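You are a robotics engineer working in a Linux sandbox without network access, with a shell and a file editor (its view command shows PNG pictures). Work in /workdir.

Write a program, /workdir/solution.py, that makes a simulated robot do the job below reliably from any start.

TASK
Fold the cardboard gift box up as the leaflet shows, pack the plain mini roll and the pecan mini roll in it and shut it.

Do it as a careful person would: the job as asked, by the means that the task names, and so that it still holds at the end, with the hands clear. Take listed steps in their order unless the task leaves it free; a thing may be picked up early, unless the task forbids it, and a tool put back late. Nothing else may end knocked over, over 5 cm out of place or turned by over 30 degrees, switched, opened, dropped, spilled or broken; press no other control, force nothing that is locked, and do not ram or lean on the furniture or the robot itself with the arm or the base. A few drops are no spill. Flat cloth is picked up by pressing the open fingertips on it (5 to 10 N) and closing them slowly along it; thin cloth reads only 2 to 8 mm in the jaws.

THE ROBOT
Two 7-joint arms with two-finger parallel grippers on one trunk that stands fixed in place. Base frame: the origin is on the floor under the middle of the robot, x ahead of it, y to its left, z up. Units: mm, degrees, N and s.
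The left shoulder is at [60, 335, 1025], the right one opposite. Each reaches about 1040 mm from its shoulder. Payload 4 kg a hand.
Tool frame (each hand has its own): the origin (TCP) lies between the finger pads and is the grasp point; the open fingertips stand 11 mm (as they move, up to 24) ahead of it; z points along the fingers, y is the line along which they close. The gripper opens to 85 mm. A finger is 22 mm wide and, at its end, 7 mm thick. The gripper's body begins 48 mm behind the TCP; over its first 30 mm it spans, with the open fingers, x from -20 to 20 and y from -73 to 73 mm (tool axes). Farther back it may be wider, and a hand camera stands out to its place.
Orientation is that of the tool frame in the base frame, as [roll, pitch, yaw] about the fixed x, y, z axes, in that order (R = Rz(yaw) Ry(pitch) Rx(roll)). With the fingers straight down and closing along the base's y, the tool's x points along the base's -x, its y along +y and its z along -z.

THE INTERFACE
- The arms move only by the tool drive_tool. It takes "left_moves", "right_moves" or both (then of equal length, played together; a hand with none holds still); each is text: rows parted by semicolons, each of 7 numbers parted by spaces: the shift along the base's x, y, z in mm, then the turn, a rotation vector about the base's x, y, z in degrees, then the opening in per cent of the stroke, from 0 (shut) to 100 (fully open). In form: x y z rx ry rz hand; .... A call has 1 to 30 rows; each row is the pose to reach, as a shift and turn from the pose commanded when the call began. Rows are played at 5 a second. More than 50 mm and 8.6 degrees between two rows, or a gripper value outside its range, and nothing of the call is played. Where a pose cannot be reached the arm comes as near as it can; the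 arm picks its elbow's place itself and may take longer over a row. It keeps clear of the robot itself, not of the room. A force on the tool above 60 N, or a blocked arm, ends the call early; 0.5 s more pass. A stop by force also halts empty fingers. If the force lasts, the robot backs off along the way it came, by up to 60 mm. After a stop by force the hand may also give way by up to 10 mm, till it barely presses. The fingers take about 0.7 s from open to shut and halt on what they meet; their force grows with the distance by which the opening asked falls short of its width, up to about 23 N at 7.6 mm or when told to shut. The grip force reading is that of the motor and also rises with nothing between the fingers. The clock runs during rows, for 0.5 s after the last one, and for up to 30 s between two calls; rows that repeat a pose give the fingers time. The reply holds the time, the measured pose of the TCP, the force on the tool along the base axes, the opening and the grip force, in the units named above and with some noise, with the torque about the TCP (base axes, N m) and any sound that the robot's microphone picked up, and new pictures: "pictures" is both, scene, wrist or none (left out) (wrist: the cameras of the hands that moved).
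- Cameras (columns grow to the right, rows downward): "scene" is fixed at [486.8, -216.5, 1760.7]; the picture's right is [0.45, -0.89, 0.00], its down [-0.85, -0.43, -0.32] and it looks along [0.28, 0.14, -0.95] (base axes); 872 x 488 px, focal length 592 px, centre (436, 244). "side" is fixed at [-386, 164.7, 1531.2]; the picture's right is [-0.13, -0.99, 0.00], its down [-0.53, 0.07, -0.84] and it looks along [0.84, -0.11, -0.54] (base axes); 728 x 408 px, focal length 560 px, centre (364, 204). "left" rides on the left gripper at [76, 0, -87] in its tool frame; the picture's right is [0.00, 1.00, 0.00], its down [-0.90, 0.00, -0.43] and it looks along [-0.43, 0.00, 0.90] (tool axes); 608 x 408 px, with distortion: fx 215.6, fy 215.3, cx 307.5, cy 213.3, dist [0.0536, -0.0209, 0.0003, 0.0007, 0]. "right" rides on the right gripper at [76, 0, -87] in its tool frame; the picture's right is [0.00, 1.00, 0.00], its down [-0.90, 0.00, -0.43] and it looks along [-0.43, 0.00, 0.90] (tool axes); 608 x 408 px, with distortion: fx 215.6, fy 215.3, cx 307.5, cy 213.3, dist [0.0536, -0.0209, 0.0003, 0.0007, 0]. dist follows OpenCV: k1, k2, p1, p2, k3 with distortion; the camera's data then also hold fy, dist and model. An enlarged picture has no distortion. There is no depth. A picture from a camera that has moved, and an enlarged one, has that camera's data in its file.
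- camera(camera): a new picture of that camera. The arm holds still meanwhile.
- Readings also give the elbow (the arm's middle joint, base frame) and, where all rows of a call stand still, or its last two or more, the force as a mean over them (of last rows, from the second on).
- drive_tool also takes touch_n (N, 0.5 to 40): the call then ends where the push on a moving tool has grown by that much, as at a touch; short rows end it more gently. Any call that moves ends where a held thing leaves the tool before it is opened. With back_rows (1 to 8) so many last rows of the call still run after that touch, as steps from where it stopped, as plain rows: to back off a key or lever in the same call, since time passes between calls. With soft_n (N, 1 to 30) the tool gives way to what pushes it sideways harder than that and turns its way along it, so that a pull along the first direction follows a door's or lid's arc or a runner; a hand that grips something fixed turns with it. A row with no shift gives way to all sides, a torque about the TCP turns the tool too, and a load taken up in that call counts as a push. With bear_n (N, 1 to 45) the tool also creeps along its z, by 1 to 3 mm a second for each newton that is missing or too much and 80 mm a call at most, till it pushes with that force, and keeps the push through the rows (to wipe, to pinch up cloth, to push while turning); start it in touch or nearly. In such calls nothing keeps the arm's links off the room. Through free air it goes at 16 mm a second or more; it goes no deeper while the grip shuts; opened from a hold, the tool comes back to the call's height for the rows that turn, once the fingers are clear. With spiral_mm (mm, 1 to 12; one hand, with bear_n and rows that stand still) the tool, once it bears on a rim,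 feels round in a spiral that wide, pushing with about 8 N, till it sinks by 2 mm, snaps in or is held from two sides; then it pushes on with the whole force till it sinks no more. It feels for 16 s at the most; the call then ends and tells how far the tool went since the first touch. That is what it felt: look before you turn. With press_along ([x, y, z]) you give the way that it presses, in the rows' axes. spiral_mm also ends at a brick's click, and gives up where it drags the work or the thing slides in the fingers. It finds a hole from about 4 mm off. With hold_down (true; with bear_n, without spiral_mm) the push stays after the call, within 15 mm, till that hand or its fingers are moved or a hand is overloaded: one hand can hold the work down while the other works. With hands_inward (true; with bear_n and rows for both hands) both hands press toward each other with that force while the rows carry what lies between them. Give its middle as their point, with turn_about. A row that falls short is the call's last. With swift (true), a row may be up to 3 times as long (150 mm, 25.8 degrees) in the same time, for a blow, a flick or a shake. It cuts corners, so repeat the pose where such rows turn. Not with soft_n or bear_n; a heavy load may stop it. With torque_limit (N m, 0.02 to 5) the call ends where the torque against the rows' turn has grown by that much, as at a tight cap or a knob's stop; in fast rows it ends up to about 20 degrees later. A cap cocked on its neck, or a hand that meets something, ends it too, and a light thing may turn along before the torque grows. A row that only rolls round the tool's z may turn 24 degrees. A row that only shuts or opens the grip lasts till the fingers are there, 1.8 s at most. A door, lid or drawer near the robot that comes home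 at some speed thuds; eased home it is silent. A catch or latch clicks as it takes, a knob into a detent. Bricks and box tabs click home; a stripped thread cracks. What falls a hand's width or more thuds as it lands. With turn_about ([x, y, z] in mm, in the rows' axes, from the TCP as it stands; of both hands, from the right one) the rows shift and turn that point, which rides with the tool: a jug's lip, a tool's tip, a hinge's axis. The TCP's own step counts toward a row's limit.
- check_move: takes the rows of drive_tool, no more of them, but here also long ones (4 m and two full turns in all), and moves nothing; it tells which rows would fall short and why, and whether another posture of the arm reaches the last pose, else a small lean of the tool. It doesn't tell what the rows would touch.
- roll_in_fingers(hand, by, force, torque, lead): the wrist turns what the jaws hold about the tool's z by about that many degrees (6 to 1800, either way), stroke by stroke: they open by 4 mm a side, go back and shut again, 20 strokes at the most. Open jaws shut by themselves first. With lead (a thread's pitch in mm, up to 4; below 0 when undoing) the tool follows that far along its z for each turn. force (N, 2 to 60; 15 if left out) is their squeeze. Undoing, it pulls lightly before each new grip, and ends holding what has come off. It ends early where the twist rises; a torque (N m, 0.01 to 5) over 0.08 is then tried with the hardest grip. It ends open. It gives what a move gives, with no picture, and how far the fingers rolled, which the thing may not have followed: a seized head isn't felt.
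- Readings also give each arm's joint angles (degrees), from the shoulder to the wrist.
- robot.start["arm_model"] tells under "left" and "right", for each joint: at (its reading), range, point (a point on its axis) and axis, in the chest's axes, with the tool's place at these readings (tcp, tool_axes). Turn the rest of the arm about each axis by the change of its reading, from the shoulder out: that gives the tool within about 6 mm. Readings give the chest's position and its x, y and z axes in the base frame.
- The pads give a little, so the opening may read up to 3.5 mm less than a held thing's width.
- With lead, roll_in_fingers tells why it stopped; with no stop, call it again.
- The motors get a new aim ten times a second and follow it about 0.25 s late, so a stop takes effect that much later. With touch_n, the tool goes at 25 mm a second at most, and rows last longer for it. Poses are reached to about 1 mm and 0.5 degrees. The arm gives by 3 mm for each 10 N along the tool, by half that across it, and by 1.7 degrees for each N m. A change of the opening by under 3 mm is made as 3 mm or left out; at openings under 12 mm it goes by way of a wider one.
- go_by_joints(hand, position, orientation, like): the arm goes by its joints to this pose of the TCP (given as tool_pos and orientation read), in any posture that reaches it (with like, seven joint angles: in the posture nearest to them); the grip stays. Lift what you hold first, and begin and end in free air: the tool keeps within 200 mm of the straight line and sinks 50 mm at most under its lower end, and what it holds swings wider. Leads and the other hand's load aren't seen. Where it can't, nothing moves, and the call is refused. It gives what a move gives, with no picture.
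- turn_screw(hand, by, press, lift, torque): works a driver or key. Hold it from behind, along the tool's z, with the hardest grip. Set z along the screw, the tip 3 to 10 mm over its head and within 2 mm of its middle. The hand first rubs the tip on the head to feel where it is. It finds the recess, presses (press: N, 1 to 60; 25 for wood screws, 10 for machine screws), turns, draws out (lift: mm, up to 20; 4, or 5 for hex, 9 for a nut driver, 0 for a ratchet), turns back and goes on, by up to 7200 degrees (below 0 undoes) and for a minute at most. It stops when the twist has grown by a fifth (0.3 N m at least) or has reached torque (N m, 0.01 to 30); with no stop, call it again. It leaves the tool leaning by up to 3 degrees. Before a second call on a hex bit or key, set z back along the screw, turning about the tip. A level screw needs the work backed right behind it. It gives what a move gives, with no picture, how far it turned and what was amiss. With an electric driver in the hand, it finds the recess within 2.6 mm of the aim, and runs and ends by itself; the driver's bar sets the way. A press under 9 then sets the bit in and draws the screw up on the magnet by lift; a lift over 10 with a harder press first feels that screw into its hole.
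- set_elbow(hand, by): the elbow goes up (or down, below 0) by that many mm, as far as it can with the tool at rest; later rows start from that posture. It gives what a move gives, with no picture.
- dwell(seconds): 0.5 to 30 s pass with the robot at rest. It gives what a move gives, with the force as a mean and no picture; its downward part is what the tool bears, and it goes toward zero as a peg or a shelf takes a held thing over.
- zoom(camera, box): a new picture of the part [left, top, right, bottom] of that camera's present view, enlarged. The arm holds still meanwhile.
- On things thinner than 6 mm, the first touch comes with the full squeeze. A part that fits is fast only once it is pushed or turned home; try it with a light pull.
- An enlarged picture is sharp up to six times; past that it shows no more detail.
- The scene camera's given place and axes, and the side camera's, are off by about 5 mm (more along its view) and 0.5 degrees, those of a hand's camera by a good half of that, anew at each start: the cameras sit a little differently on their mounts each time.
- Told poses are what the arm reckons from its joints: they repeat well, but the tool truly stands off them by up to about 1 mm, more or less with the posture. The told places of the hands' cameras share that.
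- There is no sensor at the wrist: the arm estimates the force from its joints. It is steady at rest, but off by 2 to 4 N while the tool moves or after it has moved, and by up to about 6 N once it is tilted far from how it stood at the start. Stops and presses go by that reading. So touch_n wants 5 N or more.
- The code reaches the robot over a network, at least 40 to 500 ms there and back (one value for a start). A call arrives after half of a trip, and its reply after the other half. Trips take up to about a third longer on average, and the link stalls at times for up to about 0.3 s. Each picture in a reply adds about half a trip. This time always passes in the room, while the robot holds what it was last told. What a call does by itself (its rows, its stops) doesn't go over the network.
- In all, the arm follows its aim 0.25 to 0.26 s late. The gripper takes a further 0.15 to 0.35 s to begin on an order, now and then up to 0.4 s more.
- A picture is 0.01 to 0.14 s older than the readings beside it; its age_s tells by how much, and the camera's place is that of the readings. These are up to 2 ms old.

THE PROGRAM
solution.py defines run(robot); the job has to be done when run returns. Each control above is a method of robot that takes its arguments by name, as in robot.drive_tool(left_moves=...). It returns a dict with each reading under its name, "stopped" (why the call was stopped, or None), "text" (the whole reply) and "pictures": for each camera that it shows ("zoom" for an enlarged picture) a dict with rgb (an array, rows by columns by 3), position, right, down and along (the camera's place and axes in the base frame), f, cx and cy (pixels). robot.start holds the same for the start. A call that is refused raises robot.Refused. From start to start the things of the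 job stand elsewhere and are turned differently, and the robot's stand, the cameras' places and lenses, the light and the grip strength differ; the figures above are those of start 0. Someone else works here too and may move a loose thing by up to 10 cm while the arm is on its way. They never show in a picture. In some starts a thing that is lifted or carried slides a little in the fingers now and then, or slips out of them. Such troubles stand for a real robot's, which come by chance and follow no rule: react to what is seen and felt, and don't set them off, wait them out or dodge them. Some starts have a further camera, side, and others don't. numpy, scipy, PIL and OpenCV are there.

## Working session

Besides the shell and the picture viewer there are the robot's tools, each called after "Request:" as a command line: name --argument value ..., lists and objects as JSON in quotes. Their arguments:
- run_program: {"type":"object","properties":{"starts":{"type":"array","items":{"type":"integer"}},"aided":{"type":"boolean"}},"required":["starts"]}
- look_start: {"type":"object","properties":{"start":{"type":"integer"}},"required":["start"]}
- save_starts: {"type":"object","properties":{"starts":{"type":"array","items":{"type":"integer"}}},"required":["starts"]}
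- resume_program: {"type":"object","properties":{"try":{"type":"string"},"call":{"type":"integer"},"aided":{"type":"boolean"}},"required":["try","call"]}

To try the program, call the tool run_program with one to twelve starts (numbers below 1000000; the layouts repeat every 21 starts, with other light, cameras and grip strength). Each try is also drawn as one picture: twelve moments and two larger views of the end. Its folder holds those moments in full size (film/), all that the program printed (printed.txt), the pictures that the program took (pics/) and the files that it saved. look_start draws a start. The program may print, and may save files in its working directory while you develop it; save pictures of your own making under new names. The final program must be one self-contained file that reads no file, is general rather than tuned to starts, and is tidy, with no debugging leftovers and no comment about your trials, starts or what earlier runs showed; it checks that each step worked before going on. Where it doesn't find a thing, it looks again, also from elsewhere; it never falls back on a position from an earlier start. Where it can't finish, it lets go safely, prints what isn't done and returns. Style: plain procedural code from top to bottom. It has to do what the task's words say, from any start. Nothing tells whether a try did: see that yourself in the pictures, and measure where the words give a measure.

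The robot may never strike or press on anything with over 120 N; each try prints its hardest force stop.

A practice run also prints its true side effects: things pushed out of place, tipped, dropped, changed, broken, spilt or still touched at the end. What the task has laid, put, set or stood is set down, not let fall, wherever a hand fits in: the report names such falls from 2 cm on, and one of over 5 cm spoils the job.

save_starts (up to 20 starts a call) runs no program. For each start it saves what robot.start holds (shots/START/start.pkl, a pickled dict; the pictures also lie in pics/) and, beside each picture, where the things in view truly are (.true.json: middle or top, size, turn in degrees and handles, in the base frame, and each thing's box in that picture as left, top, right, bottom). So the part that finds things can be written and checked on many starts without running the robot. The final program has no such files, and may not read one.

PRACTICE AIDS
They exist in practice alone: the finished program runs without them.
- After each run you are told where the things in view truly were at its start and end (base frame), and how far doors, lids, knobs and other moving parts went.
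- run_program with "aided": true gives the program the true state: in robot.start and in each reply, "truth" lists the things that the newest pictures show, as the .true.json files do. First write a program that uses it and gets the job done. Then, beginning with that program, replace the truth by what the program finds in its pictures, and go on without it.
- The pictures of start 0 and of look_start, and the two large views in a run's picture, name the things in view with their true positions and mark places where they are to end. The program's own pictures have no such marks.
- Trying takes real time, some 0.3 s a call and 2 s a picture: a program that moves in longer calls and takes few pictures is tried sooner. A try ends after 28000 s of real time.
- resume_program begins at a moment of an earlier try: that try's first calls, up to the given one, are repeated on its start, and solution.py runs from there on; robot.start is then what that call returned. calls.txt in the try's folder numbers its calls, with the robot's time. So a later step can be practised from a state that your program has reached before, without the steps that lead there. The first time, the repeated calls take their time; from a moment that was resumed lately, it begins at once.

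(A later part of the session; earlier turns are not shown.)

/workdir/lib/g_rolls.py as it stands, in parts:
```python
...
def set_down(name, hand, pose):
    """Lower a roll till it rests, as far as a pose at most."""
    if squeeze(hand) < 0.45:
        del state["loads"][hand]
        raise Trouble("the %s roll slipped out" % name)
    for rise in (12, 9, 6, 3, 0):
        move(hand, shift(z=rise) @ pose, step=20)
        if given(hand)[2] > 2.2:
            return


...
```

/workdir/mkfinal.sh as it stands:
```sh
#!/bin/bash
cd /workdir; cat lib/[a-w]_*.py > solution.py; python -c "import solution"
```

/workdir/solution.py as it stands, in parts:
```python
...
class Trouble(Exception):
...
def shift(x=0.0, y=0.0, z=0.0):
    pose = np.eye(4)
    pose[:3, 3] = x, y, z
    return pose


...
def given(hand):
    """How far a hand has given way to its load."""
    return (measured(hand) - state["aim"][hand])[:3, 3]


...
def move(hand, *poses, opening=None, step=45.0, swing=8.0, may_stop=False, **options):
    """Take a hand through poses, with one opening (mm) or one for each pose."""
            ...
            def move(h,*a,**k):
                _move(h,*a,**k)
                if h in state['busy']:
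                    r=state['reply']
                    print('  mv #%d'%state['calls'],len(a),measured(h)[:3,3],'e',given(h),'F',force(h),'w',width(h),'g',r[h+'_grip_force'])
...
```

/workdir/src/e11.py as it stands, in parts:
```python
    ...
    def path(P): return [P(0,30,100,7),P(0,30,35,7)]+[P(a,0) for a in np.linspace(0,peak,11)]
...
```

```bash
cd /workdir; python - <<'E'
p='lib/g_rolls.py'; s=open(p).read()
s=s.replace('''    for rise in (12, 9, 6, 3, 0):
        move(hand, shift(z=rise) @ pose, step=20)
        if given(hand)[2] > 2.2:
            return
''','''    move(hand, shift(z=14) @ pose, step=20)
    unloaded = max(0, given(hand)[2])
    for rise in np.linspace(11, 0, 5):
        move(hand, shift(z=rise) @ pose)
        if given(hand)[2] > unloaded + 2.3:
            return
''')
open(p,'w').write(s)
E
./mkfinal.sh; awk 'length>120' solution.py | wc -l; cp solution.py old/final_109.py; cp -r lib old/lib_109; tail -32 lib/g_rolls.py
```

```text
0
            continue
        if goal is None:
            raise Trouble("the %s roll is out of reach" % name)
        bring_nearer(name, roll, *far[0][1:], goal)
    else:
        raise Trouble("the %s roll does not come within reach" % name)
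    hand, grasp = direct
    stroke, = arrange(ways_into_tray(grasp), hands=[hand])["way"]
    origin = pick_up(name, roll, hand, grasp, 1.25)
    try:
        nudge(hand, 58 * Z, step=15)
        travel(hand, state["box"] @ stroke[0][0])
        glance(hand)
    except Trouble:
        travel(hand, shift(z=68) @ origin)
        set_down(name, hand, origin)
        leave_roll(hand, 50, Z)
        raise
    # The lid's wings come down close beside the roll's ends, so it must lie in the middle however it is held.
    load = state["loads"][hand]
    load = load @ shift(0.85 * band_offset(look(hand), name, measured(hand) @ load))
    over, down = [pose @ np.linalg.inv(load @ roll_grasp(grasp)) for pose, _ in stroke[1:]]
    work(hand, over, step=20)
    set_down(name, hand, state["box"] @ down)
    middle = state["box"] @ stroke[-1][0] @ np.linalg.inv(roll_grasp(grasp))
    for _ in range(2):
        offset = band_offset(look(hand), name, middle)
        if abs(offset) < 3:
            break
        moved = shift(*(-0.9 * offset * middle[:3, 0])) @ state["aim"][hand]
        move(hand, shift(z=4) @ state["aim"][hand], shift(z=4) @ moved, moved, step=3)
    leave_roll(hand, 43, Z)
```

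Request:
run_program --starts '[169,181,153,147,149,159,161,162,163,164,165,167]' --aided false

```text
start 169: the program ran to its end; ended at 1359 s after 715 calls; force stops 0; side effects: none; picture: runs/109_start169/film.png
truly, at the start (base frame, mm): cardboard gift box middle [534.0, -49.0, 741.0], turned 59.0 degrees; plain mini roll middle [730.0, -224.0, 767.0], turned -64.0 degrees; cardboard gift box inside top [533.0, -48.0, 743.0], turned 59.0 degrees; pecan mini roll middle [800.0, -367.0, 767.0], turned -64.0 degrees; cardboard gift box left front ear middle [554.0, -187.0, 741.0], turned to -0.0 degrees (shut 90.0, open 0.0); cardboard gift box right lid wing middle [438.0, 122.0, 741.0], turned to 0.0 degrees (shut 90.0, open 0.0); cardboard gift box right back ear middle [516.0, 88.0, 741.0], turned to 0.0 degrees (shut 90.0, open 0.0); cardboard gift box lid middle [390.0, 37.0, 741.0], turned to -0.0 degrees (shut 90.0, open 0.0); cardboard gift box left side middle [478.0, -142.0, 741.0], turned to 0.0 degrees (shut 90.0, open 0.0); cardboard gift box back wall middle [460.0, -5.0, 741.0], turned to -0.0 degrees (shut 90.0, open 0.0); narrow serving board middle [765.0, -295.0, 744.0], turned -154.0 degrees; cardboard gift box lid flap middle [324.0, 76.0, 741.0], turned to 0.0 degrees (shut 90.0, open 0.0); cardboard gift box right side middle [590.0, 45.0, 741.0], turned to 0.0 degrees (shut 90.0, open 0.0); leaflet middle [689.0, 239.0, 873.0], turned -62.0 degrees; cardboard gift box inner wall middle [656.0, -121.0, 741.0], turned to -0.0 degrees (shut 90.0, open 0.0); cardboard gift box wall top middle [632.0, -107.0, 741.0], turned to -0.0 degrees (shut 90.0, open 0.0)
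truly, at the end (base frame, mm): cardboard gift box middle [575.0, -51.0, 741.0], turned 151.0 degrees; plain mini roll middle [558.0, -82.0, 762.0], turned -29.0 degrees; cardboard gift box inside top [574.0, -52.0, 743.0], turned 151.0 degrees; pecan mini roll middle [584.0, -37.0, 762.0], turned -29.0 degrees
truly, parts that move: cardboard gift box left front ear turns from 90 (shut) to 0 (open) degrees: -0 at the start, -42.6 to 149.3 on the way, 89.6 at the end; cardboard gift box right lid wing turns from 90 (shut) to 0 (open) degrees: 0 at the start, 0 to 169.9 on the way, 99.4 at the end; cardboard gift box right back ear turns from 90 (shut) to 0 (open) degrees: 0 at the start, -26.1 to 150.3 on the way, 89.5 at the end; cardboard gift box lid turns from 90 (shut) to 0 (open) degrees: -0 at the start, -0.3 to 95.1 on the way, 95.1 at the end; cardboard gift box left side turns from 90 (shut) to 0 (open) degrees: 0 at the start, 0 to 150.3 on the way, 89.7 at the end; cardboard gift box back wall turns from 90 (shut) to 0 (open) degrees: -0 at the start, -0.9 to 88.9 on the way, 88.1 at the end; cardboard gift box lid flap turns from 90 (shut) to 0 (open) degrees: 0 at the start, -2.1 to 107.4 on the way, 84.6 at the end; cardboard gift box right side turns from 90 (shut) to 0 (open) degrees: 0 at the start, 0 to 145.6 on the way, 89.7 at the end

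start 181: the program ran to its end; ended at 1571 s after 820 calls; force stops 0; side effects: none; picture: runs/109_start181/film.png
truly, at the start (base frame, mm): cardboard gift box middle [612.0, 59.0, 741.0], turned 29.0 degrees; plain mini roll middle [839.0, -164.0, 767.0], turned 30.0 degrees; cardboard gift box inside top [611.0, 60.0, 743.0], turned 29.0 degrees; pecan mini roll middle [977.0, -84.0, 767.0], turned 30.0 degrees; cardboard gift box lid flap middle [494.0, 272.0, 741.0], turned to 0.0 degrees (shut 90.0, open 0.0); cardboard gift box left front ear middle [559.0, -70.0, 741.0], turned to -0.0 degrees (shut 90.0, open 0.0); cardboard gift box lid middle [531.0, 205.0, 741.0], turned to -0.0 degrees (shut 90.0, open 0.0); cardboard gift box left lid wing middle [444.0, 161.0, 741.0], turned to 0.0 degrees (shut 90.0, open 0.0); cardboard gift box right lid wing middle [615.0, 255.0, 741.0], turned to 0.0 degrees (shut 90.0, open 0.0); cardboard gift box back wall middle [570.0, 134.0, 741.0], turned to -0.0 degrees (shut 90.0, open 0.0); cardboard gift box inner wall middle [680.0, -66.0, 741.0], turned to -0.0 degrees (shut 90.0, open 0.0); cardboard gift box left back ear middle [475.0, 81.0, 741.0], turned to 0.0 degrees (shut 90.0, open 0.0); cardboard gift box wall top middle [667.0, -41.0, 741.0], turned to -0.0 degrees (shut 90.0, open 0.0); cardboard gift box right back ear middle [665.0, 186.0, 741.0], turned to 0.0 degrees (shut 90.0, open 0.0); cardboard gift box left side middle [516.0, 6.0, 741.0], turned to 0.0 degrees (shut 90.0, open 0.0); cardboard gift box front wall middle [653.0, -17.0, 741.0], turned to -0.0 degrees (shut 90.0, open 0.0)
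truly, at the end (base frame, mm): cardboard gift box middle [600.0, 23.0, 741.0], turned 136.0 degrees; plain mini roll middle [575.0, -3.0, 762.0], turned -44.0 degrees; cardboard gift box inside top [599.0, 22.0, 743.0], turned 136.0 degrees; pecan mini roll middle [614.0, 35.0, 762.0], turned -44.0 degrees
truly, parts that move: cardboard gift box lid flap turns from 90 (shut) to 0 (open) degrees: 0 at the start, -1.6 to 112.4 on the way, 85.1 at the end; cardboard gift box left front ear turns from 90 (shut) to 0 (open) degrees: -0 at the start, -28.1 to 150.1 on the way, 89.6 at the end; cardboard gift box lid turns from 90 (shut) to 0 (open) degrees: -0 at the start, -0.4 to 94.6 on the way, 94.5 at the end; cardboard gift box left lid wing turns from 90 (shut) to 0 (open) degrees: 0 at the start, 0 to 169.2 on the way, 98.7 at the end; cardboard gift box right lid wing turns from 90 (shut) to 0 (open) degrees: 0 at the start, 0 to 166.1 on the way, 96.5 at the end; cardboard gift box back wall turns from 90 (shut) to 0 (open) degrees: -0 at the start, -1.3 to 87.7 on the way, 87.6 at the end; cardboard gift box inner wall turns from 90 (shut) to 0 (open) degrees: -0 at the start, -1 to 125 on the way, 86 at the end; cardboard gift box left back ear turns from 90 (shut) to 0 (open) degrees: 0 at the start, -28.1 to 150.6 on the way, 89.4 at the end

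start 153: the program ran to its end; ended at 1820 s after 772 calls; force stops 0; side effects: none; picture: runs/109_start153/film.png
truly, at the start (base frame, mm): cardboard gift box middle [546.0, -10.0, 741.0], turned -107.0 degrees; plain mini roll middle [893.0, -191.0, 767.0], turned 85.0 degrees; cardboard gift box inside top [547.0, -10.0, 743.0], turned -107.0 degrees; pecan mini roll middle [907.0, -32.0, 767.0], turned 85.0 degrees; cardboard gift box left front ear middle [494.0, 120.0, 741.0], turned to -0.0 degrees (shut 90.0, open 0.0); cardboard gift box left side middle [578.0, 94.0, 741.0], turned to 0.0 degrees (shut 90.0, open 0.0); cardboard gift box front wall middle [463.0, 16.0, 741.0], turned to -0.0 degrees (shut 90.0, open 0.0); cardboard gift box wall top middle [437.0, 24.0, 741.0], turned to -0.0 degrees (shut 90.0, open 0.0); cardboard gift box inner wall middle [410.0, 32.0, 741.0], turned to -0.0 degrees (shut 90.0, open 0.0); cardboard gift box left back ear middle [660.0, 69.0, 741.0], turned to 0.0 degrees (shut 90.0, open 0.0); leaflet middle [747.0, 342.0, 873.0], turned -29.0 degrees; cardboard gift box back wall middle [628.0, -35.0, 741.0], turned to -0.0 degrees (shut 90.0, open 0.0); cardboard gift box right side middle [514.0, -114.0, 741.0], turned to 0.0 degrees (shut 90.0, open 0.0); cardboard gift box right back ear middle [596.0, -139.0, 741.0], turned to 0.0 degrees (shut 90.0, open 0.0); cardboard gift box right front ear middle [430.0, -88.0, 741.0], turned to -0.0 degrees (shut 90.0, open 0.0); cardboard gift box left lid wing middle [737.0, 33.0, 741.0], turned to 0.0 degrees (shut 90.0, open 0.0)
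truly, at the end (base frame, mm): cardboard gift box middle [376.0, 128.0, 741.0], turned -60.0 degrees; plain mini roll middle [406.0, 147.0, 762.0], turned 120.0 degrees; cardboard gift box inside top [377.0, 128.0, 743.0], turned -60.0 degrees; pecan mini roll middle [359.0, 118.0, 762.0], turned 120.0 degrees
truly, parts that move: cardboard gift box left front ear turns from 90 (shut) to 0 (open) degrees: -0 at the start, -27.9 to 149.4 on the way, 89.6 at the end; cardboard gift box left side turns from 90 (shut) to 0 (open) degrees: 0 at the start, 0 to 146.8 on the way, 89.7 at the end; cardboard gift box front wall turns from 90 (shut) to 0 (open) degrees: -0 at the start, -0.6 to 90.6 on the way, 89.4 at the end; cardboard gift box wall top turns from 90 (shut) to 0 (open) degrees: -0 at the start, -0.6 to 95 on the way, 93.5 at the end; cardboard gift box inner wall turns from 90 (shut) to 0 (open) degrees: -0 at the start, -0.6 to 127.8 on the way, 85.8 at the end; cardboard gift box left back ear turns from 90 (shut) to 0 (open) degrees: 0 at the start, -27.9 to 149.2 on the way, 89.4 at the end; cardboard gift box back wall turns from 90 (shut) to 0 (open) degrees: -0 at the start, -0.9 to 88.2 on the way, 87.5 at the end; cardboard gift box right side turns from 90 (shut) to 0 (open) degrees: 0 at the start, 0 to 147.5 on the way, 89.7 at the end

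start 147: the program ran to its end; ended at 1704 s after 805 calls; force stops 0; side effects: none; picture: runs/109_start147/film.png
truly, at the start (base frame, mm): cardboard gift box middle [561.0, 26.0, 741.0], turned 12.0 degrees; plain mini roll middle [990.0, -88.0, 767.0], turned -110.0 degrees; cardboard gift box inside top [560.0, 28.0, 743.0], turned 12.0 degrees; pecan mini roll middle [934.0, -237.0, 767.0], turned -110.0 degrees; cardboard gift box lid middle [527.0, 190.0, 741.0], turned to -0.0 degrees (shut 90.0, open 0.0); cardboard gift box back wall middle [543.0, 111.0, 741.0], turned to -0.0 degrees (shut 90.0, open 0.0); cardboard gift box left lid wing middle [431.0, 173.0, 741.0], turned to 0.0 degrees (shut 90.0, open 0.0); cardboard gift box lid flap middle [512.0, 265.0, 741.0], turned to 0.0 degrees (shut 90.0, open 0.0); cardboard gift box right lid wing middle [622.0, 213.0, 741.0], turned to 0.0 degrees (shut 90.0, open 0.0); cardboard gift box left back ear middle [437.0, 88.0, 741.0], turned to 0.0 degrees (shut 90.0, open 0.0); cardboard gift box right back ear middle [650.0, 132.0, 741.0], turned to 0.0 degrees (shut 90.0, open 0.0); cardboard gift box left side middle [454.0, 4.0, 741.0], turned to 0.0 degrees (shut 90.0, open 0.0); cardboard gift box right side middle [667.0, 48.0, 741.0], turned to 0.0 degrees (shut 90.0, open 0.0); cardboard gift box left front ear middle [472.0, -81.0, 741.0], turned to -0.0 degrees (shut 90.0, open 0.0); cardboard gift box inner wall middle [589.0, -112.0, 741.0], turned to -0.0 degrees (shut 90.0, open 0.0); leaflet middle [790.0, 267.0, 873.0], turned -37.0 degrees
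truly, at the end (base frame, mm): cardboard gift box middle [575.0, 49.0, 741.0], turned 151.0 degrees; plain mini roll middle [558.0, 18.0, 762.0], turned -29.0 degrees; cardboard gift box inside top [574.0, 48.0, 743.0], turned 151.0 degrees; pecan mini roll middle [582.0, 66.0, 762.0], turned -30.0 degrees
truly, parts that move: cardboard gift box lid turns from 90 (shut) to 0 (open) degrees: -0 at the start, -0.3 to 94.7 on the way, 94.7 at the end; cardboard gift box back wall turns from 90 (shut) to 0 (open) degrees: -0 at the start, -1.3 to 87.7 on the way, 87.6 at the end; cardboard gift box left lid wing turns from 90 (shut) to 0 (open) degrees: 0 at the start, 0 to 171.4 on the way, 100.4 at the end; cardboard gift box lid flap turns from 90 (shut) to 0 (open) degrees: 0 at the start, -1.3 to 114.8 on the way, 85 at the end; cardboard gift box right lid wing turns from 90 (shut) to 0 (open) degrees: 0 at the start, 0 to 169.1 on the way, 99.2 at the end; cardboard gift box left back ear turns from 90 (shut) to 0 (open) degrees: 0 at the start, -28.2 to 149.8 on the way, 89.4 at the end; cardboard gift box right back ear turns from 90 (shut) to 0 (open) degrees: 0 at the start, -21.8 to 150.3 on the way, 89.4 at the end; cardboard gift box left side turns from 90 (shut) to 0 (open) degrees: 0 at the start, 0 to 146.9 on the way, 89.8 at the end

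start 149: the program ran to its end; ended at 1547 s after 859 calls; force stops 0; side effects: none; picture: runs/109_start149/film.png
truly, at the start (base frame, mm): cardboard gift box middle [637.0, 271.0, 741.0], turned 52.0 degrees; plain mini roll middle [801.0, -49.0, 767.0], turned -21.0 degrees; cardboard gift box inside top [636.0, 272.0, 743.0], turned 52.0 degrees; pecan mini roll middle [950.0, -106.0, 767.0], turned -21.0 degrees; cardboard gift box left back ear middle [503.0, 238.0, 741.0], turned to 0.0 degrees (shut 90.0, open 0.0); cardboard gift box left lid wing middle [443.0, 298.0, 741.0], turned to 0.0 degrees (shut 90.0, open 0.0); cardboard gift box back wall middle [569.0, 324.0, 741.0], turned to -0.0 degrees (shut 90.0, open 0.0); cardboard gift box left side middle [570.0, 185.0, 741.0], turned to 0.0 degrees (shut 90.0, open 0.0); cardboard gift box lid middle [505.0, 373.0, 741.0], turned to -0.0 degrees (shut 90.0, open 0.0); cardboard gift box lid flap middle [445.0, 420.0, 741.0], turned to 0.0 degrees (shut 90.0, open 0.0); cardboard gift box left front ear middle [639.0, 131.0, 741.0], turned to -0.0 degrees (shut 90.0, open 0.0); cardboard gift box right lid wing middle [562.0, 452.0, 741.0], turned to 0.0 degrees (shut 90.0, open 0.0); cardboard gift box right back ear middle [636.0, 409.0, 741.0], turned to 0.0 degrees (shut 90.0, open 0.0); cardboard gift box front wall middle [705.0, 218.0, 741.0], turned to -0.0 degrees (shut 90.0, open 0.0); cardboard gift box right side middle [704.0, 356.0, 741.0], turned to 0.0 degrees (shut 90.0, open 0.0); cardboard gift box wall top middle [727.0, 201.0, 741.0], turned to -0.0 degrees (shut 90.0, open 0.0)
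truly, at the end (base frame, mm): cardboard gift box middle [575.0, 175.0, 741.0], turned 44.0 degrees; plain mini roll middle [549.0, 200.0, 762.0], turned -136.0 degrees; cardboard gift box inside top [574.0, 176.0, 743.0], turned 44.0 degrees; pecan mini roll middle [590.0, 162.0, 762.0], turned -134.0 degrees
truly, parts that move: cardboard gift box left back ear turns from 90 (shut) to 0 (open) degrees: 0 at the start, -42.3 to 149.7 on the way, 89.4 at the end; cardboard gift box left lid wing turns from 90 (shut) to 0 (open) degrees: 0 at the start, 0 to 171 on the way, 99.8 at the end; cardboard gift box back wall turns from 90 (shut) to 0 (open) degrees: -0 at the start, -1.3 to 88 on the way, 87.8 at the end; cardboard gift box left side turns from 90 (shut) to 0 (open) degrees: 0 at the start, 0 to 150.3 on the way, 89.8 at the end; cardboard gift box lid turns from 90 (shut) to 0 (open) degrees: -0 at the start, -0.8 to 95.2 on the way, 95.2 at the end; cardboard gift box lid flap turns from 90 (shut) to 0 (open) degrees: 0 at the start, -2.8 to 111 on the way, 84.4 at the end; cardboard gift box left front ear turns from 90 (shut) to 0 (open) degrees: -0 at the start, -42.4 to 149.8 on the way, 89.6 at the end; cardboard gift box right lid wing turns from 90 (shut) to 0 (open) degrees: 0 at the start, 0 to 169.3 on the way, 99.2 at the end
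Could not fold in the flap: the carton is not where it was.

start 159: the program ran to its end; ended at 1513 s after 818 calls; force stops 0; side effects: none; picture: runs/109_start159/film.png
truly, at the start (base frame, mm): cardboard gift box middle [559.0, 88.0, 741.0], turned 93.0 degrees; plain mini roll middle [928.0, -89.0, 767.0], turned -153.0 degrees; cardboard gift box inside top [557.0, 87.0, 743.0], turned 93.0 degrees; pecan mini roll middle [785.0, -162.0, 767.0], turned -153.0 degrees; cardboard gift box back wall middle [473.0, 83.0, 741.0], turned to -0.0 degrees (shut 90.0, open 0.0); cardboard gift box lid middle [392.0, 79.0, 741.0], turned to -0.0 degrees (shut 90.0, open 0.0); cardboard gift box right back ear middle [468.0, 191.0, 741.0], turned to 0.0 degrees (shut 90.0, open 0.0); cardboard gift box right lid wing middle [384.0, 176.0, 741.0], turned to 0.0 degrees (shut 90.0, open 0.0); cardboard gift box left back ear middle [479.0, -25.0, 741.0], turned to 0.0 degrees (shut 90.0, open 0.0); cardboard gift box left side middle [565.0, -21.0, 741.0], turned to 0.0 degrees (shut 90.0, open 0.0); cardboard gift box right side middle [553.0, 196.0, 741.0], turned to 0.0 degrees (shut 90.0, open 0.0); cardboard gift box lid flap middle [316.0, 75.0, 741.0], turned to 0.0 degrees (shut 90.0, open 0.0); cardboard gift box left lid wing middle [394.0, -19.0, 741.0], turned to 0.0 degrees (shut 90.0, open 0.0); cardboard gift box left front ear middle [652.0, -16.0, 741.0], turned to -0.0 degrees (shut 90.0, open 0.0); cardboard gift box front wall middle [645.0, 92.0, 741.0], turned to -0.0 degrees (shut 90.0, open 0.0); cardboard gift box right front ear middle [641.0, 201.0, 741.0], turned to -0.0 degrees (shut 90.0, open 0.0)
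truly, at the end (base frame, mm): cardboard gift box middle [599.0, -1.0, 741.0], turned 151.0 degrees; plain mini roll middle [582.0, -32.0, 762.0], turned 151.0 degrees; cardboard gift box inside top [598.0, -3.0, 743.0], turned 151.0 degrees; pecan mini roll middle [610.0, 14.0, 762.0], turned -29.0 degrees
truly, parts that move: cardboard gift box back wall turns from 90 (shut) to 0 (open) degrees: -0 at the start, -1.3 to 88.7 on the way, 88.5 at the end; cardboard gift box lid turns from 90 (shut) to 0 (open) degrees: -0 at the start, -0.8 to 94.6 on the way, 94.6 at the end; cardboard gift box right back ear turns from 90 (shut) to 0 (open) degrees: 0 at the start, -28.4 to 150.3 on the way, 89.5 at the end; cardboard gift box right lid wing turns from 90 (shut) to 0 (open) degrees: 0 at the start, 0 to 172 on the way, 100.9 at the end; cardboard gift box left back ear turns from 90 (shut) to 0 (open) degrees: 0 at the start, -27.9 to 149.7 on the way, 89.5 at the end; cardboard gift box left side turns from 90 (shut) to 0 (open) degrees: 0 at the start, 0 to 146.6 on the way, 89.6 at the end; cardboard gift box right side turns from 90 (shut) to 0 (open) degrees: 0 at the start, 0 to 147 on the way, 89.7 at the end; cardboard gift box lid flap turns from 90 (shut) to 0 (open) degrees: 0 at the start, -1.7 to 109.7 on the way, 85.2 at the end

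start 161: the program ran to its end; ended at 1590 s after 815 calls; force stops 0; side effects: none; picture: runs/109_start161/film.png
truly, at the start (base frame, mm): cardboard gift box middle [439.0, -252.0, 741.0], turned 38.0 degrees; plain mini roll middle [355.0, -571.0, 767.0], turned -65.0 degrees; cardboard gift box inside top [438.0, -250.0, 743.0], turned 38.0 degrees; pecan mini roll middle [423.0, -716.0, 767.0], turned -65.0 degrees; cardboard gift box right lid wing middle [413.0, -57.0, 741.0], turned to 0.0 degrees (shut 90.0, open 0.0); cardboard gift box lid flap middle [290.0, -58.0, 741.0], turned to 0.0 degrees (shut 90.0, open 0.0); cardboard gift box lid middle [337.0, -119.0, 741.0], turned to -0.0 degrees (shut 90.0, open 0.0); cardboard gift box right back ear middle [473.0, -117.0, 741.0], turned to 0.0 degrees (shut 90.0, open 0.0); cardboard gift box back wall middle [386.0, -183.0, 741.0], turned to -0.0 degrees (shut 90.0, open 0.0); cardboard gift box left lid wing middle [258.0, -176.0, 741.0], turned to 0.0 degrees (shut 90.0, open 0.0); cardboard gift box right side middle [525.0, -185.0, 741.0], turned to 0.0 degrees (shut 90.0, open 0.0); narrow serving board middle [389.0, -644.0, 744.0], turned -155.0 degrees; cardboard gift box left back ear middle [301.0, -250.0, 741.0], turned to 0.0 degrees (shut 90.0, open 0.0); cardboard gift box left front ear middle [406.0, -387.0, 741.0], turned to -0.0 degrees (shut 90.0, open 0.0); cardboard gift box inner wall middle [525.0, -364.0, 741.0], turned to -0.0 degrees (shut 90.0, open 0.0); cardboard gift box left side middle [353.0, -318.0, 741.0], turned to 0.0 degrees (shut 90.0, open 0.0)
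truly, at the end (base frame, mm): cardboard gift box middle [450.0, -77.0, 741.0], turned -120.0 degrees; plain mini roll middle [482.0, -93.0, 762.0], turned 60.0 degrees; cardboard gift box inside top [452.0, -78.0, 743.0], turned -120.0 degrees; pecan mini roll middle [434.0, -69.0, 762.0], turned 60.0 degrees; narrow serving board middle [390.0, -644.0, 744.0], turned -155.0 degrees
truly, parts that move: cardboard gift box right lid wing turns from 90 (shut) to 0 (open) degrees: 0 at the start, 0 to 172 on the way, 101.5 at the end; cardboard gift box lid flap turns from 90 (shut) to 0 (open) degrees: 0 at the start, -1.7 to 113.3 on the way, 85.3 at the end; cardboard gift box lid turns from 90 (shut) to 0 (open) degrees: -0 at the start, -0.4 to 94.5 on the way, 94.4 at the end; cardboard gift box right back ear turns from 90 (shut) to 0 (open) degrees: 0 at the start, -26.6 to 150.3 on the way, 89.4 at the end; cardboard gift box back wall turns from 90 (shut) to 0 (open) degrees: -0 at the start, -1.3 to 87.6 on the way, 87.6 at the end; cardboard gift box left lid wing turns from 90 (shut) to 0 (open) degrees: 0 at the start, 0 to 172 on the way, 101.3 at the end; cardboard gift box right side turns from 90 (shut) to 0 (open) degrees: 0 at the start, 0 to 145.8 on the way, 89.7 at the end; cardboard gift box left back ear turns from 90 (shut) to 0 (open) degrees: 0 at the start, -30.3 to 150 on the way, 89.4 at the end
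Could not fold in the flap: the carton is not where it was.

start 162: the program ran to its end; ended at 1454 s after 713 calls; force stops 0; side effects: none; picture: runs/109_start162/film.png
truly, at the start (base frame, mm): cardboard gift box middle [645.0, 218.0, 741.0], turned -157.0 degrees; plain mini roll middle [690.0, -137.0, 767.0], turned -33.0 degrees; cardboard gift box inside top [646.0, 217.0, 743.0], turned -157.0 degrees; pecan mini roll middle [824.0, -225.0, 767.0], turned -33.0 degrees; cardboard gift box right front ear middle [511.0, 256.0, 741.0], turned to -0.0 degrees (shut 90.0, open 0.0); cardboard gift box right side middle [545.0, 176.0, 741.0], turned to 0.0 degrees (shut 90.0, open 0.0); cardboard gift box front wall middle [612.0, 298.0, 741.0], turned to -0.0 degrees (shut 90.0, open 0.0); cardboard gift box wall top middle [601.0, 323.0, 741.0], turned to -0.0 degrees (shut 90.0, open 0.0); cardboard gift box inner wall middle [590.0, 349.0, 741.0], turned to -0.0 degrees (shut 90.0, open 0.0); cardboard gift box right back ear middle [579.0, 97.0, 741.0], turned to 0.0 degrees (shut 90.0, open 0.0); narrow serving board middle [757.0, -181.0, 744.0], turned -123.0 degrees; cardboard gift box back wall middle [679.0, 139.0, 741.0], turned to -0.0 degrees (shut 90.0, open 0.0); cardboard gift box right lid wing middle [622.0, 23.0, 741.0], turned to 0.0 degrees (shut 90.0, open 0.0); cardboard gift box left front ear middle [711.0, 341.0, 741.0], turned to -0.0 degrees (shut 90.0, open 0.0); cardboard gift box left side middle [745.0, 261.0, 741.0], turned to 0.0 degrees (shut 90.0, open 0.0); cardboard gift box lid middle [711.0, 64.0, 741.0], turned to -0.0 degrees (shut 90.0, open 0.0)
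truly, at the end (base frame, mm): cardboard gift box middle [597.0, 49.0, 741.0], turned 107.0 degrees; plain mini roll middle [563.0, 38.0, 762.0], turned -73.0 degrees; cardboard gift box inside top [596.0, 48.0, 743.0], turned 107.0 degrees; pecan mini roll middle [615.0, 54.0, 762.0], turned -73.0 degrees
truly, parts that move: cardboard gift box right front ear turns from 90 (shut) to 0 (open) degrees: -0 at the start, -27.9 to 150.2 on the way, 89.6 at the end; cardboard gift box right side turns from 90 (shut) to 0 (open) degrees: 0 at the start, 0 to 146.7 on the way, 89.7 at the end; cardboard gift box front wall turns from 90 (shut) to 0 (open) degrees: -0 at the start, -0.1 to 90.6 on the way, 89.4 at the end; cardboard gift box wall top turns from 90 (shut) to 0 (open) degrees: -0 at the start, -0.5 to 95.1 on the way, 93 at the end; cardboard gift box inner wall turns from 90 (shut) to 0 (open) degrees: -0 at the start, -0 to 124.7 on the way, 86.2 at the end; cardboard gift box right back ear turns from 90 (shut) to 0 (open) degrees: 0 at the start, -27.9 to 149.3 on the way, 89.4 at the end; cardboard gift box back wall turns from 90 (shut) to 0 (open) degrees: -0 at the start, -1.1 to 87.6 on the way, 87.6 at the end; cardboard gift box right lid wing turns from 90 (shut) to 0 (open) degrees: 0 at the start, 0 to 169.4 on the way, 98.8 at the end

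start 163: the program ran to its end; ended at 1780 s after 798 calls; force stops 0; side effects: none; picture: runs/109_start163/film.png
truly, at the start (base frame, mm): cardboard gift box middle [578.0, 219.0, 741.0], turned -132.0 degrees; plain mini roll middle [978.0, -135.0, 767.0], turned 85.0 degrees; cardboard gift box inside top [579.0, 218.0, 743.0], turned -132.0 degrees; pecan mini roll middle [992.0, 24.0, 767.0], turned 85.0 degrees; cardboard gift box wall top middle [493.0, 295.0, 741.0], turned to -0.0 degrees (shut 90.0, open 0.0); cardboard gift box inner wall middle [473.0, 314.0, 741.0], turned to -0.0 degrees (shut 90.0, open 0.0); cardboard gift box front wall middle [514.0, 277.0, 741.0], turned to -0.0 degrees (shut 90.0, open 0.0); cardboard gift box right front ear middle [440.0, 197.0, 741.0], turned to -0.0 degrees (shut 90.0, open 0.0); cardboard gift box right side middle [505.0, 138.0, 741.0], turned to 0.0 degrees (shut 90.0, open 0.0); cardboard gift box left front ear middle [586.0, 358.0, 741.0], turned to -0.0 degrees (shut 90.0, open 0.0); cardboard gift box left side middle [651.0, 299.0, 741.0], turned to 0.0 degrees (shut 90.0, open 0.0); cardboard gift box back wall middle [642.0, 161.0, 741.0], turned to -0.0 degrees (shut 90.0, open 0.0); cardboard gift box right back ear middle [569.0, 81.0, 741.0], turned to 0.0 degrees (shut 90.0, open 0.0); cardboard gift box left back ear middle [714.0, 242.0, 741.0], turned to 0.0 degrees (shut 90.0, open 0.0); cardboard gift box right lid wing middle [639.0, 32.0, 741.0], turned to 0.0 degrees (shut 90.0, open 0.0); leaflet middle [808.0, 366.0, 873.0], turned -43.0 degrees
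truly, at the end (base frame, mm): cardboard gift box middle [452.0, 202.0, 741.0], turned -44.0 degrees; plain mini roll middle [481.0, 224.0, 762.0], turned 136.0 degrees; cardboard gift box inside top [453.0, 204.0, 743.0], turned -44.0 degrees; pecan mini roll middle [440.0, 188.0, 762.0], turned -43.0 degrees; cardboard gift box left back ear middle [452.0, 284.0, 766.0], turned to 89.4 degrees (shut 90.0, open 0.0); cardboard gift box left lid wing middle [400.0, 259.0, 771.0], turned to 97.0 degrees (shut 90.0, open 0.0); cardboard gift box left side middle [391.0, 260.0, 766.0], turned to 89.7 degrees (shut 90.0, open 0.0)
truly, parts that move: cardboard gift box wall top turns from 90 (shut) to 0 (open) degrees: -0 at the start, -0.4 to 94.1 on the way, 92.9 at the end; cardboard gift box inner wall turns from 90 (shut) to 0 (open) degrees: -0 at the start, -0.1 to 128.7 on the way, 86.3 at the end; cardboard gift box front wall turns from 90 (shut) to 0 (open) degrees: -0 at the start, -1.5 to 90.6 on the way, 89.4 at the end; cardboard gift box right front ear turns from 90 (shut) to 0 (open) degrees: -0 at the start, -27.9 to 150.4 on the way, 89.6 at the end; cardboard gift box right side turns from 90 (shut) to 0 (open) degrees: 0 at the start, 0 to 146.8 on the way, 89.7 at the end; cardboard gift box left front ear turns from 90 (shut) to 0 (open) degrees: -0 at the start, -27.9 to 150.2 on the way, 89.6 at the end; cardboard gift box left side turns from 90 (shut) to 0 (open) degrees: 0 at the start, 0 to 146.8 on the way, 89.7 at the end; cardboard gift box back wall turns from 90 (shut) to 0 (open) degrees: -0 at the start, -1.5 to 89.3 on the way, 87.6 at the end

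start 164: the program ran to its end; ended at 1767 s after 854 calls; force stops 0; side effects: none; picture: runs/109_start164/film.png
truly, at the start (base frame, mm): cardboard gift box middle [582.0, 95.0, 741.0], turned 69.0 degrees; plain mini roll middle [844.0, -72.0, 767.0], turned -60.0 degrees; cardboard gift box inside top [580.0, 95.0, 743.0], turned 69.0 degrees; pecan mini roll middle [923.0, -211.0, 767.0], turned -60.0 degrees; cardboard gift box right back ear middle [541.0, 227.0, 741.0], turned to 0.0 degrees (shut 90.0, open 0.0); cardboard gift box right lid wing middle [458.0, 247.0, 741.0], turned to 0.0 degrees (shut 90.0, open 0.0); cardboard gift box back wall middle [501.0, 126.0, 741.0], turned to -0.0 degrees (shut 90.0, open 0.0); cardboard gift box lid middle [426.0, 155.0, 741.0], turned to -0.0 degrees (shut 90.0, open 0.0); cardboard gift box right side middle [621.0, 196.0, 741.0], turned to 0.0 degrees (shut 90.0, open 0.0); cardboard gift box lid flap middle [354.0, 183.0, 741.0], turned to 0.0 degrees (shut 90.0, open 0.0); cardboard gift box left lid wing middle [388.0, 65.0, 741.0], turned to 0.0 degrees (shut 90.0, open 0.0); cardboard gift box left back ear middle [462.0, 25.0, 741.0], turned to 0.0 degrees (shut 90.0, open 0.0); cardboard gift box right front ear middle [702.0, 164.0, 741.0], turned to -0.0 degrees (shut 90.0, open 0.0); cardboard gift box front wall middle [662.0, 63.0, 741.0], turned to -0.0 degrees (shut 90.0, open 0.0); cardboard gift box left side middle [542.0, -7.0, 741.0], turned to 0.0 degrees (shut 90.0, open 0.0); cardboard gift box wall top middle [688.0, 53.0, 741.0], turned to -0.0 degrees (shut 90.0, open 0.0)
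truly, at the end (base frame, mm): cardboard gift box middle [600.0, -1.0, 741.0], turned 151.0 degrees; plain mini roll middle [585.0, -33.0, 762.0], turned -29.0 degrees; cardboard gift box inside top [599.0, -2.0, 743.0], turned 151.0 degrees; pecan mini roll middle [610.0, 16.0, 762.0], turned -29.0 degrees
truly, parts that move: cardboard gift box right back ear turns from 90 (shut) to 0 (open) degrees: 0 at the start, -27.9 to 150.2 on the way, 89.4 at the end; cardboard gift box right lid wing turns from 90 (shut) to 0 (open) degrees: 0 at the start, 0 to 172 on the way, 100.5 at the end; cardboard gift box back wall turns from 90 (shut) to 0 (open) degrees: -0 at the start, -1 to 88.2 on the way, 87.6 at the end; cardboard gift box lid turns from 90 (shut) to 0 (open) degrees: -0 at the start, -0.2 to 94.4 on the way, 94.4 at the end; cardboard gift box right side turns from 90 (shut) to 0 (open) degrees: 0 at the start, 0 to 146.7 on the way, 89.8 at the end; cardboard gift box lid flap turns from 90 (shut) to 0 (open) degrees: 0 at the start, -2 to 114 on the way, 85.3 at the end; cardboard gift box left lid wing turns from 90 (shut) to 0 (open) degrees: 0 at the start, 0 to 169.6 on the way, 99.7 at the end; cardboard gift box left back ear turns from 90 (shut) to 0 (open) degrees: 0 at the start, -27.9 to 150.3 on the way, 89.4 at the end

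start 165: the program ran to its end; ended at 1290 s after 711 calls; force stops 0; side effects: none; picture: runs/109_start165/film.png
truly, at the start (base frame, mm): cardboard gift box middle [488.0, 153.0, 741.0], turned 58.0 degrees; plain mini roll middle [778.0, 49.0, 767.0], turned -111.0 degrees; cardboard gift box inside top [487.0, 154.0, 743.0], turned 58.0 degrees; pecan mini roll middle [721.0, -100.0, 767.0], turned -111.0 degrees; cardboard gift box right side middle [546.0, 245.0, 741.0], turned to 0.0 degrees (shut 90.0, open 0.0); cardboard gift box right back ear middle [474.0, 290.0, 741.0], turned to 0.0 degrees (shut 90.0, open 0.0); cardboard gift box right front ear middle [620.0, 198.0, 741.0], turned to -0.0 degrees (shut 90.0, open 0.0); cardboard gift box right lid wing middle [397.0, 326.0, 741.0], turned to 0.0 degrees (shut 90.0, open 0.0); cardboard gift box back wall middle [415.0, 199.0, 741.0], turned to -0.0 degrees (shut 90.0, open 0.0); cardboard gift box front wall middle [561.0, 107.0, 741.0], turned to -0.0 degrees (shut 90.0, open 0.0); cardboard gift box lid middle [347.0, 242.0, 741.0], turned to -0.0 degrees (shut 90.0, open 0.0); cardboard gift box wall top middle [584.0, 92.0, 741.0], turned to -0.0 degrees (shut 90.0, open 0.0); cardboard gift box inner wall middle [608.0, 77.0, 741.0], turned to -0.0 degrees (shut 90.0, open 0.0); cardboard gift box lid flap middle [282.0, 283.0, 741.0], turned to 0.0 degrees (shut 90.0, open 0.0); cardboard gift box left front ear middle [504.0, 14.0, 741.0], turned to -0.0 degrees (shut 90.0, open 0.0); cardboard gift box left side middle [430.0, 61.0, 741.0], turned to 0.0 degrees (shut 90.0, open 0.0)
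truly, at the end (base frame, mm): cardboard gift box middle [552.0, 75.0, 741.0], turned 150.0 degrees; plain mini roll middle [535.0, 43.0, 762.0], turned -30.0 degrees; cardboard gift box inside top [551.0, 73.0, 743.0], turned 150.0 degrees; pecan mini roll middle [559.0, 91.0, 762.0], turned -31.0 degrees
truly, parts that move: cardboard gift box right side turns from 90 (shut) to 0 (open) degrees: 0 at the start, 0 to 146.8 on the way, 89.7 at the end; cardboard gift box right back ear turns from 90 (shut) to 0 (open) degrees: 0 at the start, -27.9 to 150.5 on the way, 89.5 at the end; cardboard gift box right front ear turns from 90 (shut) to 0 (open) degrees: -0 at the start, -27.9 to 149.5 on the way, 89.6 at the end; cardboard gift box right lid wing turns from 90 (shut) to 0 (open) degrees: 0 at the start, 0 to 169.3 on the way, 99.2 at the end; cardboard gift box back wall turns from 90 (shut) to 0 (open) degrees: -0 at the start, -1.5 to 89.2 on the way, 88.2 at the end; cardboard gift box front wall turns from 90 (shut) to 0 (open) degrees: -0 at the start, -0.5 to 90.6 on the way, 89.4 at the end; cardboard gift box lid turns from 90 (shut) to 0 (open) degrees: -0 at the start, -0.7 to 94.6 on the way, 94.6 at the end; cardboard gift box wall top turns from 90 (shut) to 0 (open) degrees: -0 at the start, -0.4 to 95.1 on the way, 93 at the end

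start 167: the program ran to its end; ended at 1348 s after 710 calls; force stops 0; side effects: none; picture: runs/109_start167/film.png
truly, at the start (base frame, mm): cardboard gift box middle [571.0, 162.0, 741.0], turned 12.0 degrees; plain mini roll middle [707.0, -185.0, 767.0], turned 16.0 degrees; cardboard gift box inside top [571.0, 164.0, 743.0], turned 12.0 degrees; pecan mini roll middle [861.0, -141.0, 767.0], turned 16.0 degrees; cardboard gift box left lid wing middle [440.0, 308.0, 741.0], turned to 0.0 degrees (shut 90.0, open 0.0); cardboard gift box left back ear middle [447.0, 223.0, 741.0], turned to 0.0 degrees (shut 90.0, open 0.0); cardboard gift box back wall middle [553.0, 247.0, 741.0], turned to -0.0 degrees (shut 90.0, open 0.0); cardboard gift box lid middle [536.0, 326.0, 741.0], turned to -0.0 degrees (shut 90.0, open 0.0); cardboard gift box left side middle [465.0, 139.0, 741.0], turned to -0.0 degrees (shut 90.0, open 0.0); cardboard gift box lid flap middle [520.0, 400.0, 741.0], turned to 0.0 degrees (shut 90.0, open 0.0); cardboard gift box inner wall middle [601.0, 24.0, 741.0], turned to -0.0 degrees (shut 90.0, open 0.0); cardboard gift box left front ear middle [483.0, 54.0, 741.0], turned to -0.0 degrees (shut 90.0, open 0.0); cardboard gift box right lid wing middle [631.0, 349.0, 741.0], turned to 0.0 degrees (shut 90.0, open 0.0); cardboard gift box wall top middle [595.0, 51.0, 741.0], turned to -0.0 degrees (shut 90.0, open 0.0); cardboard gift box right back ear middle [659.0, 269.0, 741.0], turned to 0.0 degrees (shut 90.0, open 0.0); cardboard gift box front wall middle [589.0, 78.0, 741.0], turned to -0.0 degrees (shut 90.0, open 0.0)
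truly, at the end (base frame, mm): cardboard gift box middle [600.0, 151.0, 741.0], turned 44.0 degrees; plain mini roll middle [574.0, 175.0, 762.0], turned 44.0 degrees; cardboard gift box inside top [599.0, 152.0, 743.0], turned 44.0 degrees; pecan mini roll middle [614.0, 138.0, 762.0], turned 44.0 degrees; cardboard gift box right back ear middle [600.0, 232.0, 766.0], turned to 89.4 degrees (shut 90.0, open 0.0); cardboard gift box back wall middle [556.0, 196.0, 766.0], turned to 87.6 degrees (shut 90.0, open 0.0)
truly, parts that move: cardboard gift box left lid wing turns from 90 (shut) to 0 (open) degrees: 0 at the start, 0 to 167.2 on the way, 97.2 at the end; cardboard gift box left back ear turns from 90 (shut) to 0 (open) degrees: 0 at the start, -27.9 to 149.6 on the way, 89.4 at the end; cardboard gift box back wall turns from 90 (shut) to 0 (open) degrees: -0 at the start, -1 to 87.6 on the way, 87.6 at the end; cardboard gift box lid turns from 90 (shut) to 0 (open) degrees: -0 at the start, -0.7 to 94.3 on the way, 94.3 at the end; cardboard gift box left side turns from 90 (shut) to 0 (open) degrees: -0 at the start, -0 to 146.8 on the way, 89.6 at the end; cardboard gift box lid flap turns from 90 (shut) to 0 (open) degrees: 0 at the start, -2.3 to 113.6 on the way, 85.4 at the end; cardboard gift box inner wall turns from 90 (shut) to 0 (open) degrees: -0 at the start, -0.6 to 123.9 on the way, 86 at the end; cardboard gift box left front ear turns from 90 (shut) to 0 (open) degrees: -0 at the start, -27.9 to 150.4 on the way, 89.6 at the end
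```

```bash
cd /workdir; cmp solution.py runs/109_start167/solution.py && echo same; python - <<'E'
import glob,cv2,numpy as np,os
ims=[]
for s in [169,181,153,147,149,159,161,162,163,164,165,167]:
    fs=sorted(glob.glob('runs/109_start%d/pics/*.png'%s),key=lambda f:int(os.path.basename(f).split('_')[0]))
    f=[f for f in fs if 'left' in f or 'right' in f][-1]
    im=cv2.imread(f)[30:330,120:490].copy(); cv2.putText(im,'%d %s'%(s,os.path.basename(f)),(4,16),0,.55,(0,255,255),1); ims.append(im)
cv2.imwrite('/tmp/end.png',np.vstack([np.hstack(ims[k:k+4]) for k in range(0,12,4)]))
E
cat runs/109_*/printed.txt; grep -n "#" solution.py | grep -v -- "-----" | cut -c1-150; head -8 solution.py
```

```text
same
Could not fold in the flap: the carton is not where it was.
Could not fold in the flap: the carton is not where it was.
23:# What is known of the robot and the room while the job runs.
113:# Balls (x, y, z, radius in the tool frame) that cover a hand; the first six ride with the fingers.
362:# The box frame lies on the table under the middle of the base: x runs along the back wall, y towards the lid.
371:# Each panel: the panel it hangs on, a point of its crease, the way it extends, and its outline in the flat blank.
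533:# Maps of the table's plane have a row for each x and a column for each y.
676:# The line of sight, in the tool frame, about which a hand's camera sees most past the fingers.
778:    # A front wall that has been rolled over stays upright only if its tabs hold it.
900:# A roll's frame lies at its middle, with x along it.
902:# Each roll's paper band: its tint and half its width.
1119:# A stroke is a list of (pose in the box frame, opening); a way of doing a step is a list of strokes.
1402:# Folded card springs back by about two fifths, so each panel is bent past its place and kept there a while.
1479:# The two long strips: the way they lie, and how far their last crease and their edge are from the base.
1938:    # The lid's wings come down close beside the roll's ends, so it must lie in the middle however it is held.
"""Fold the gift box as its leaflet shows, pack the two mini rolls in it and shut it.

The blank is modelled as panels on creases. After each step the model is fitted to fresh pictures, and the first step
that the carton still needs is taken next. Before a step the carton is slid to where both arms can do it.
Units are millimetres, degrees and newtons.
"""
import itertools
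import re
```

View /tmp/end.png

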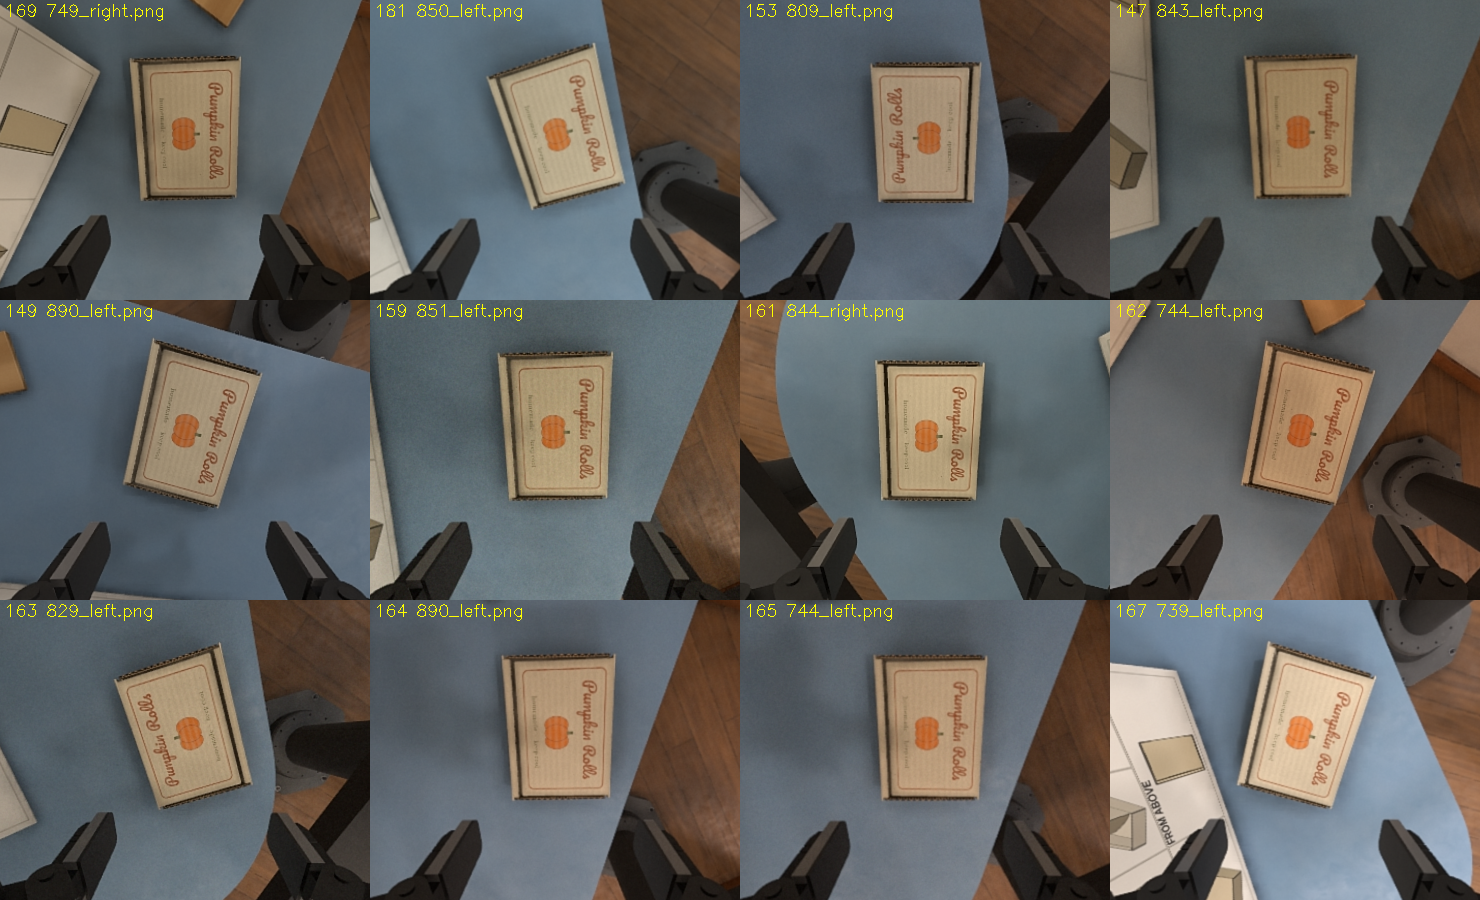

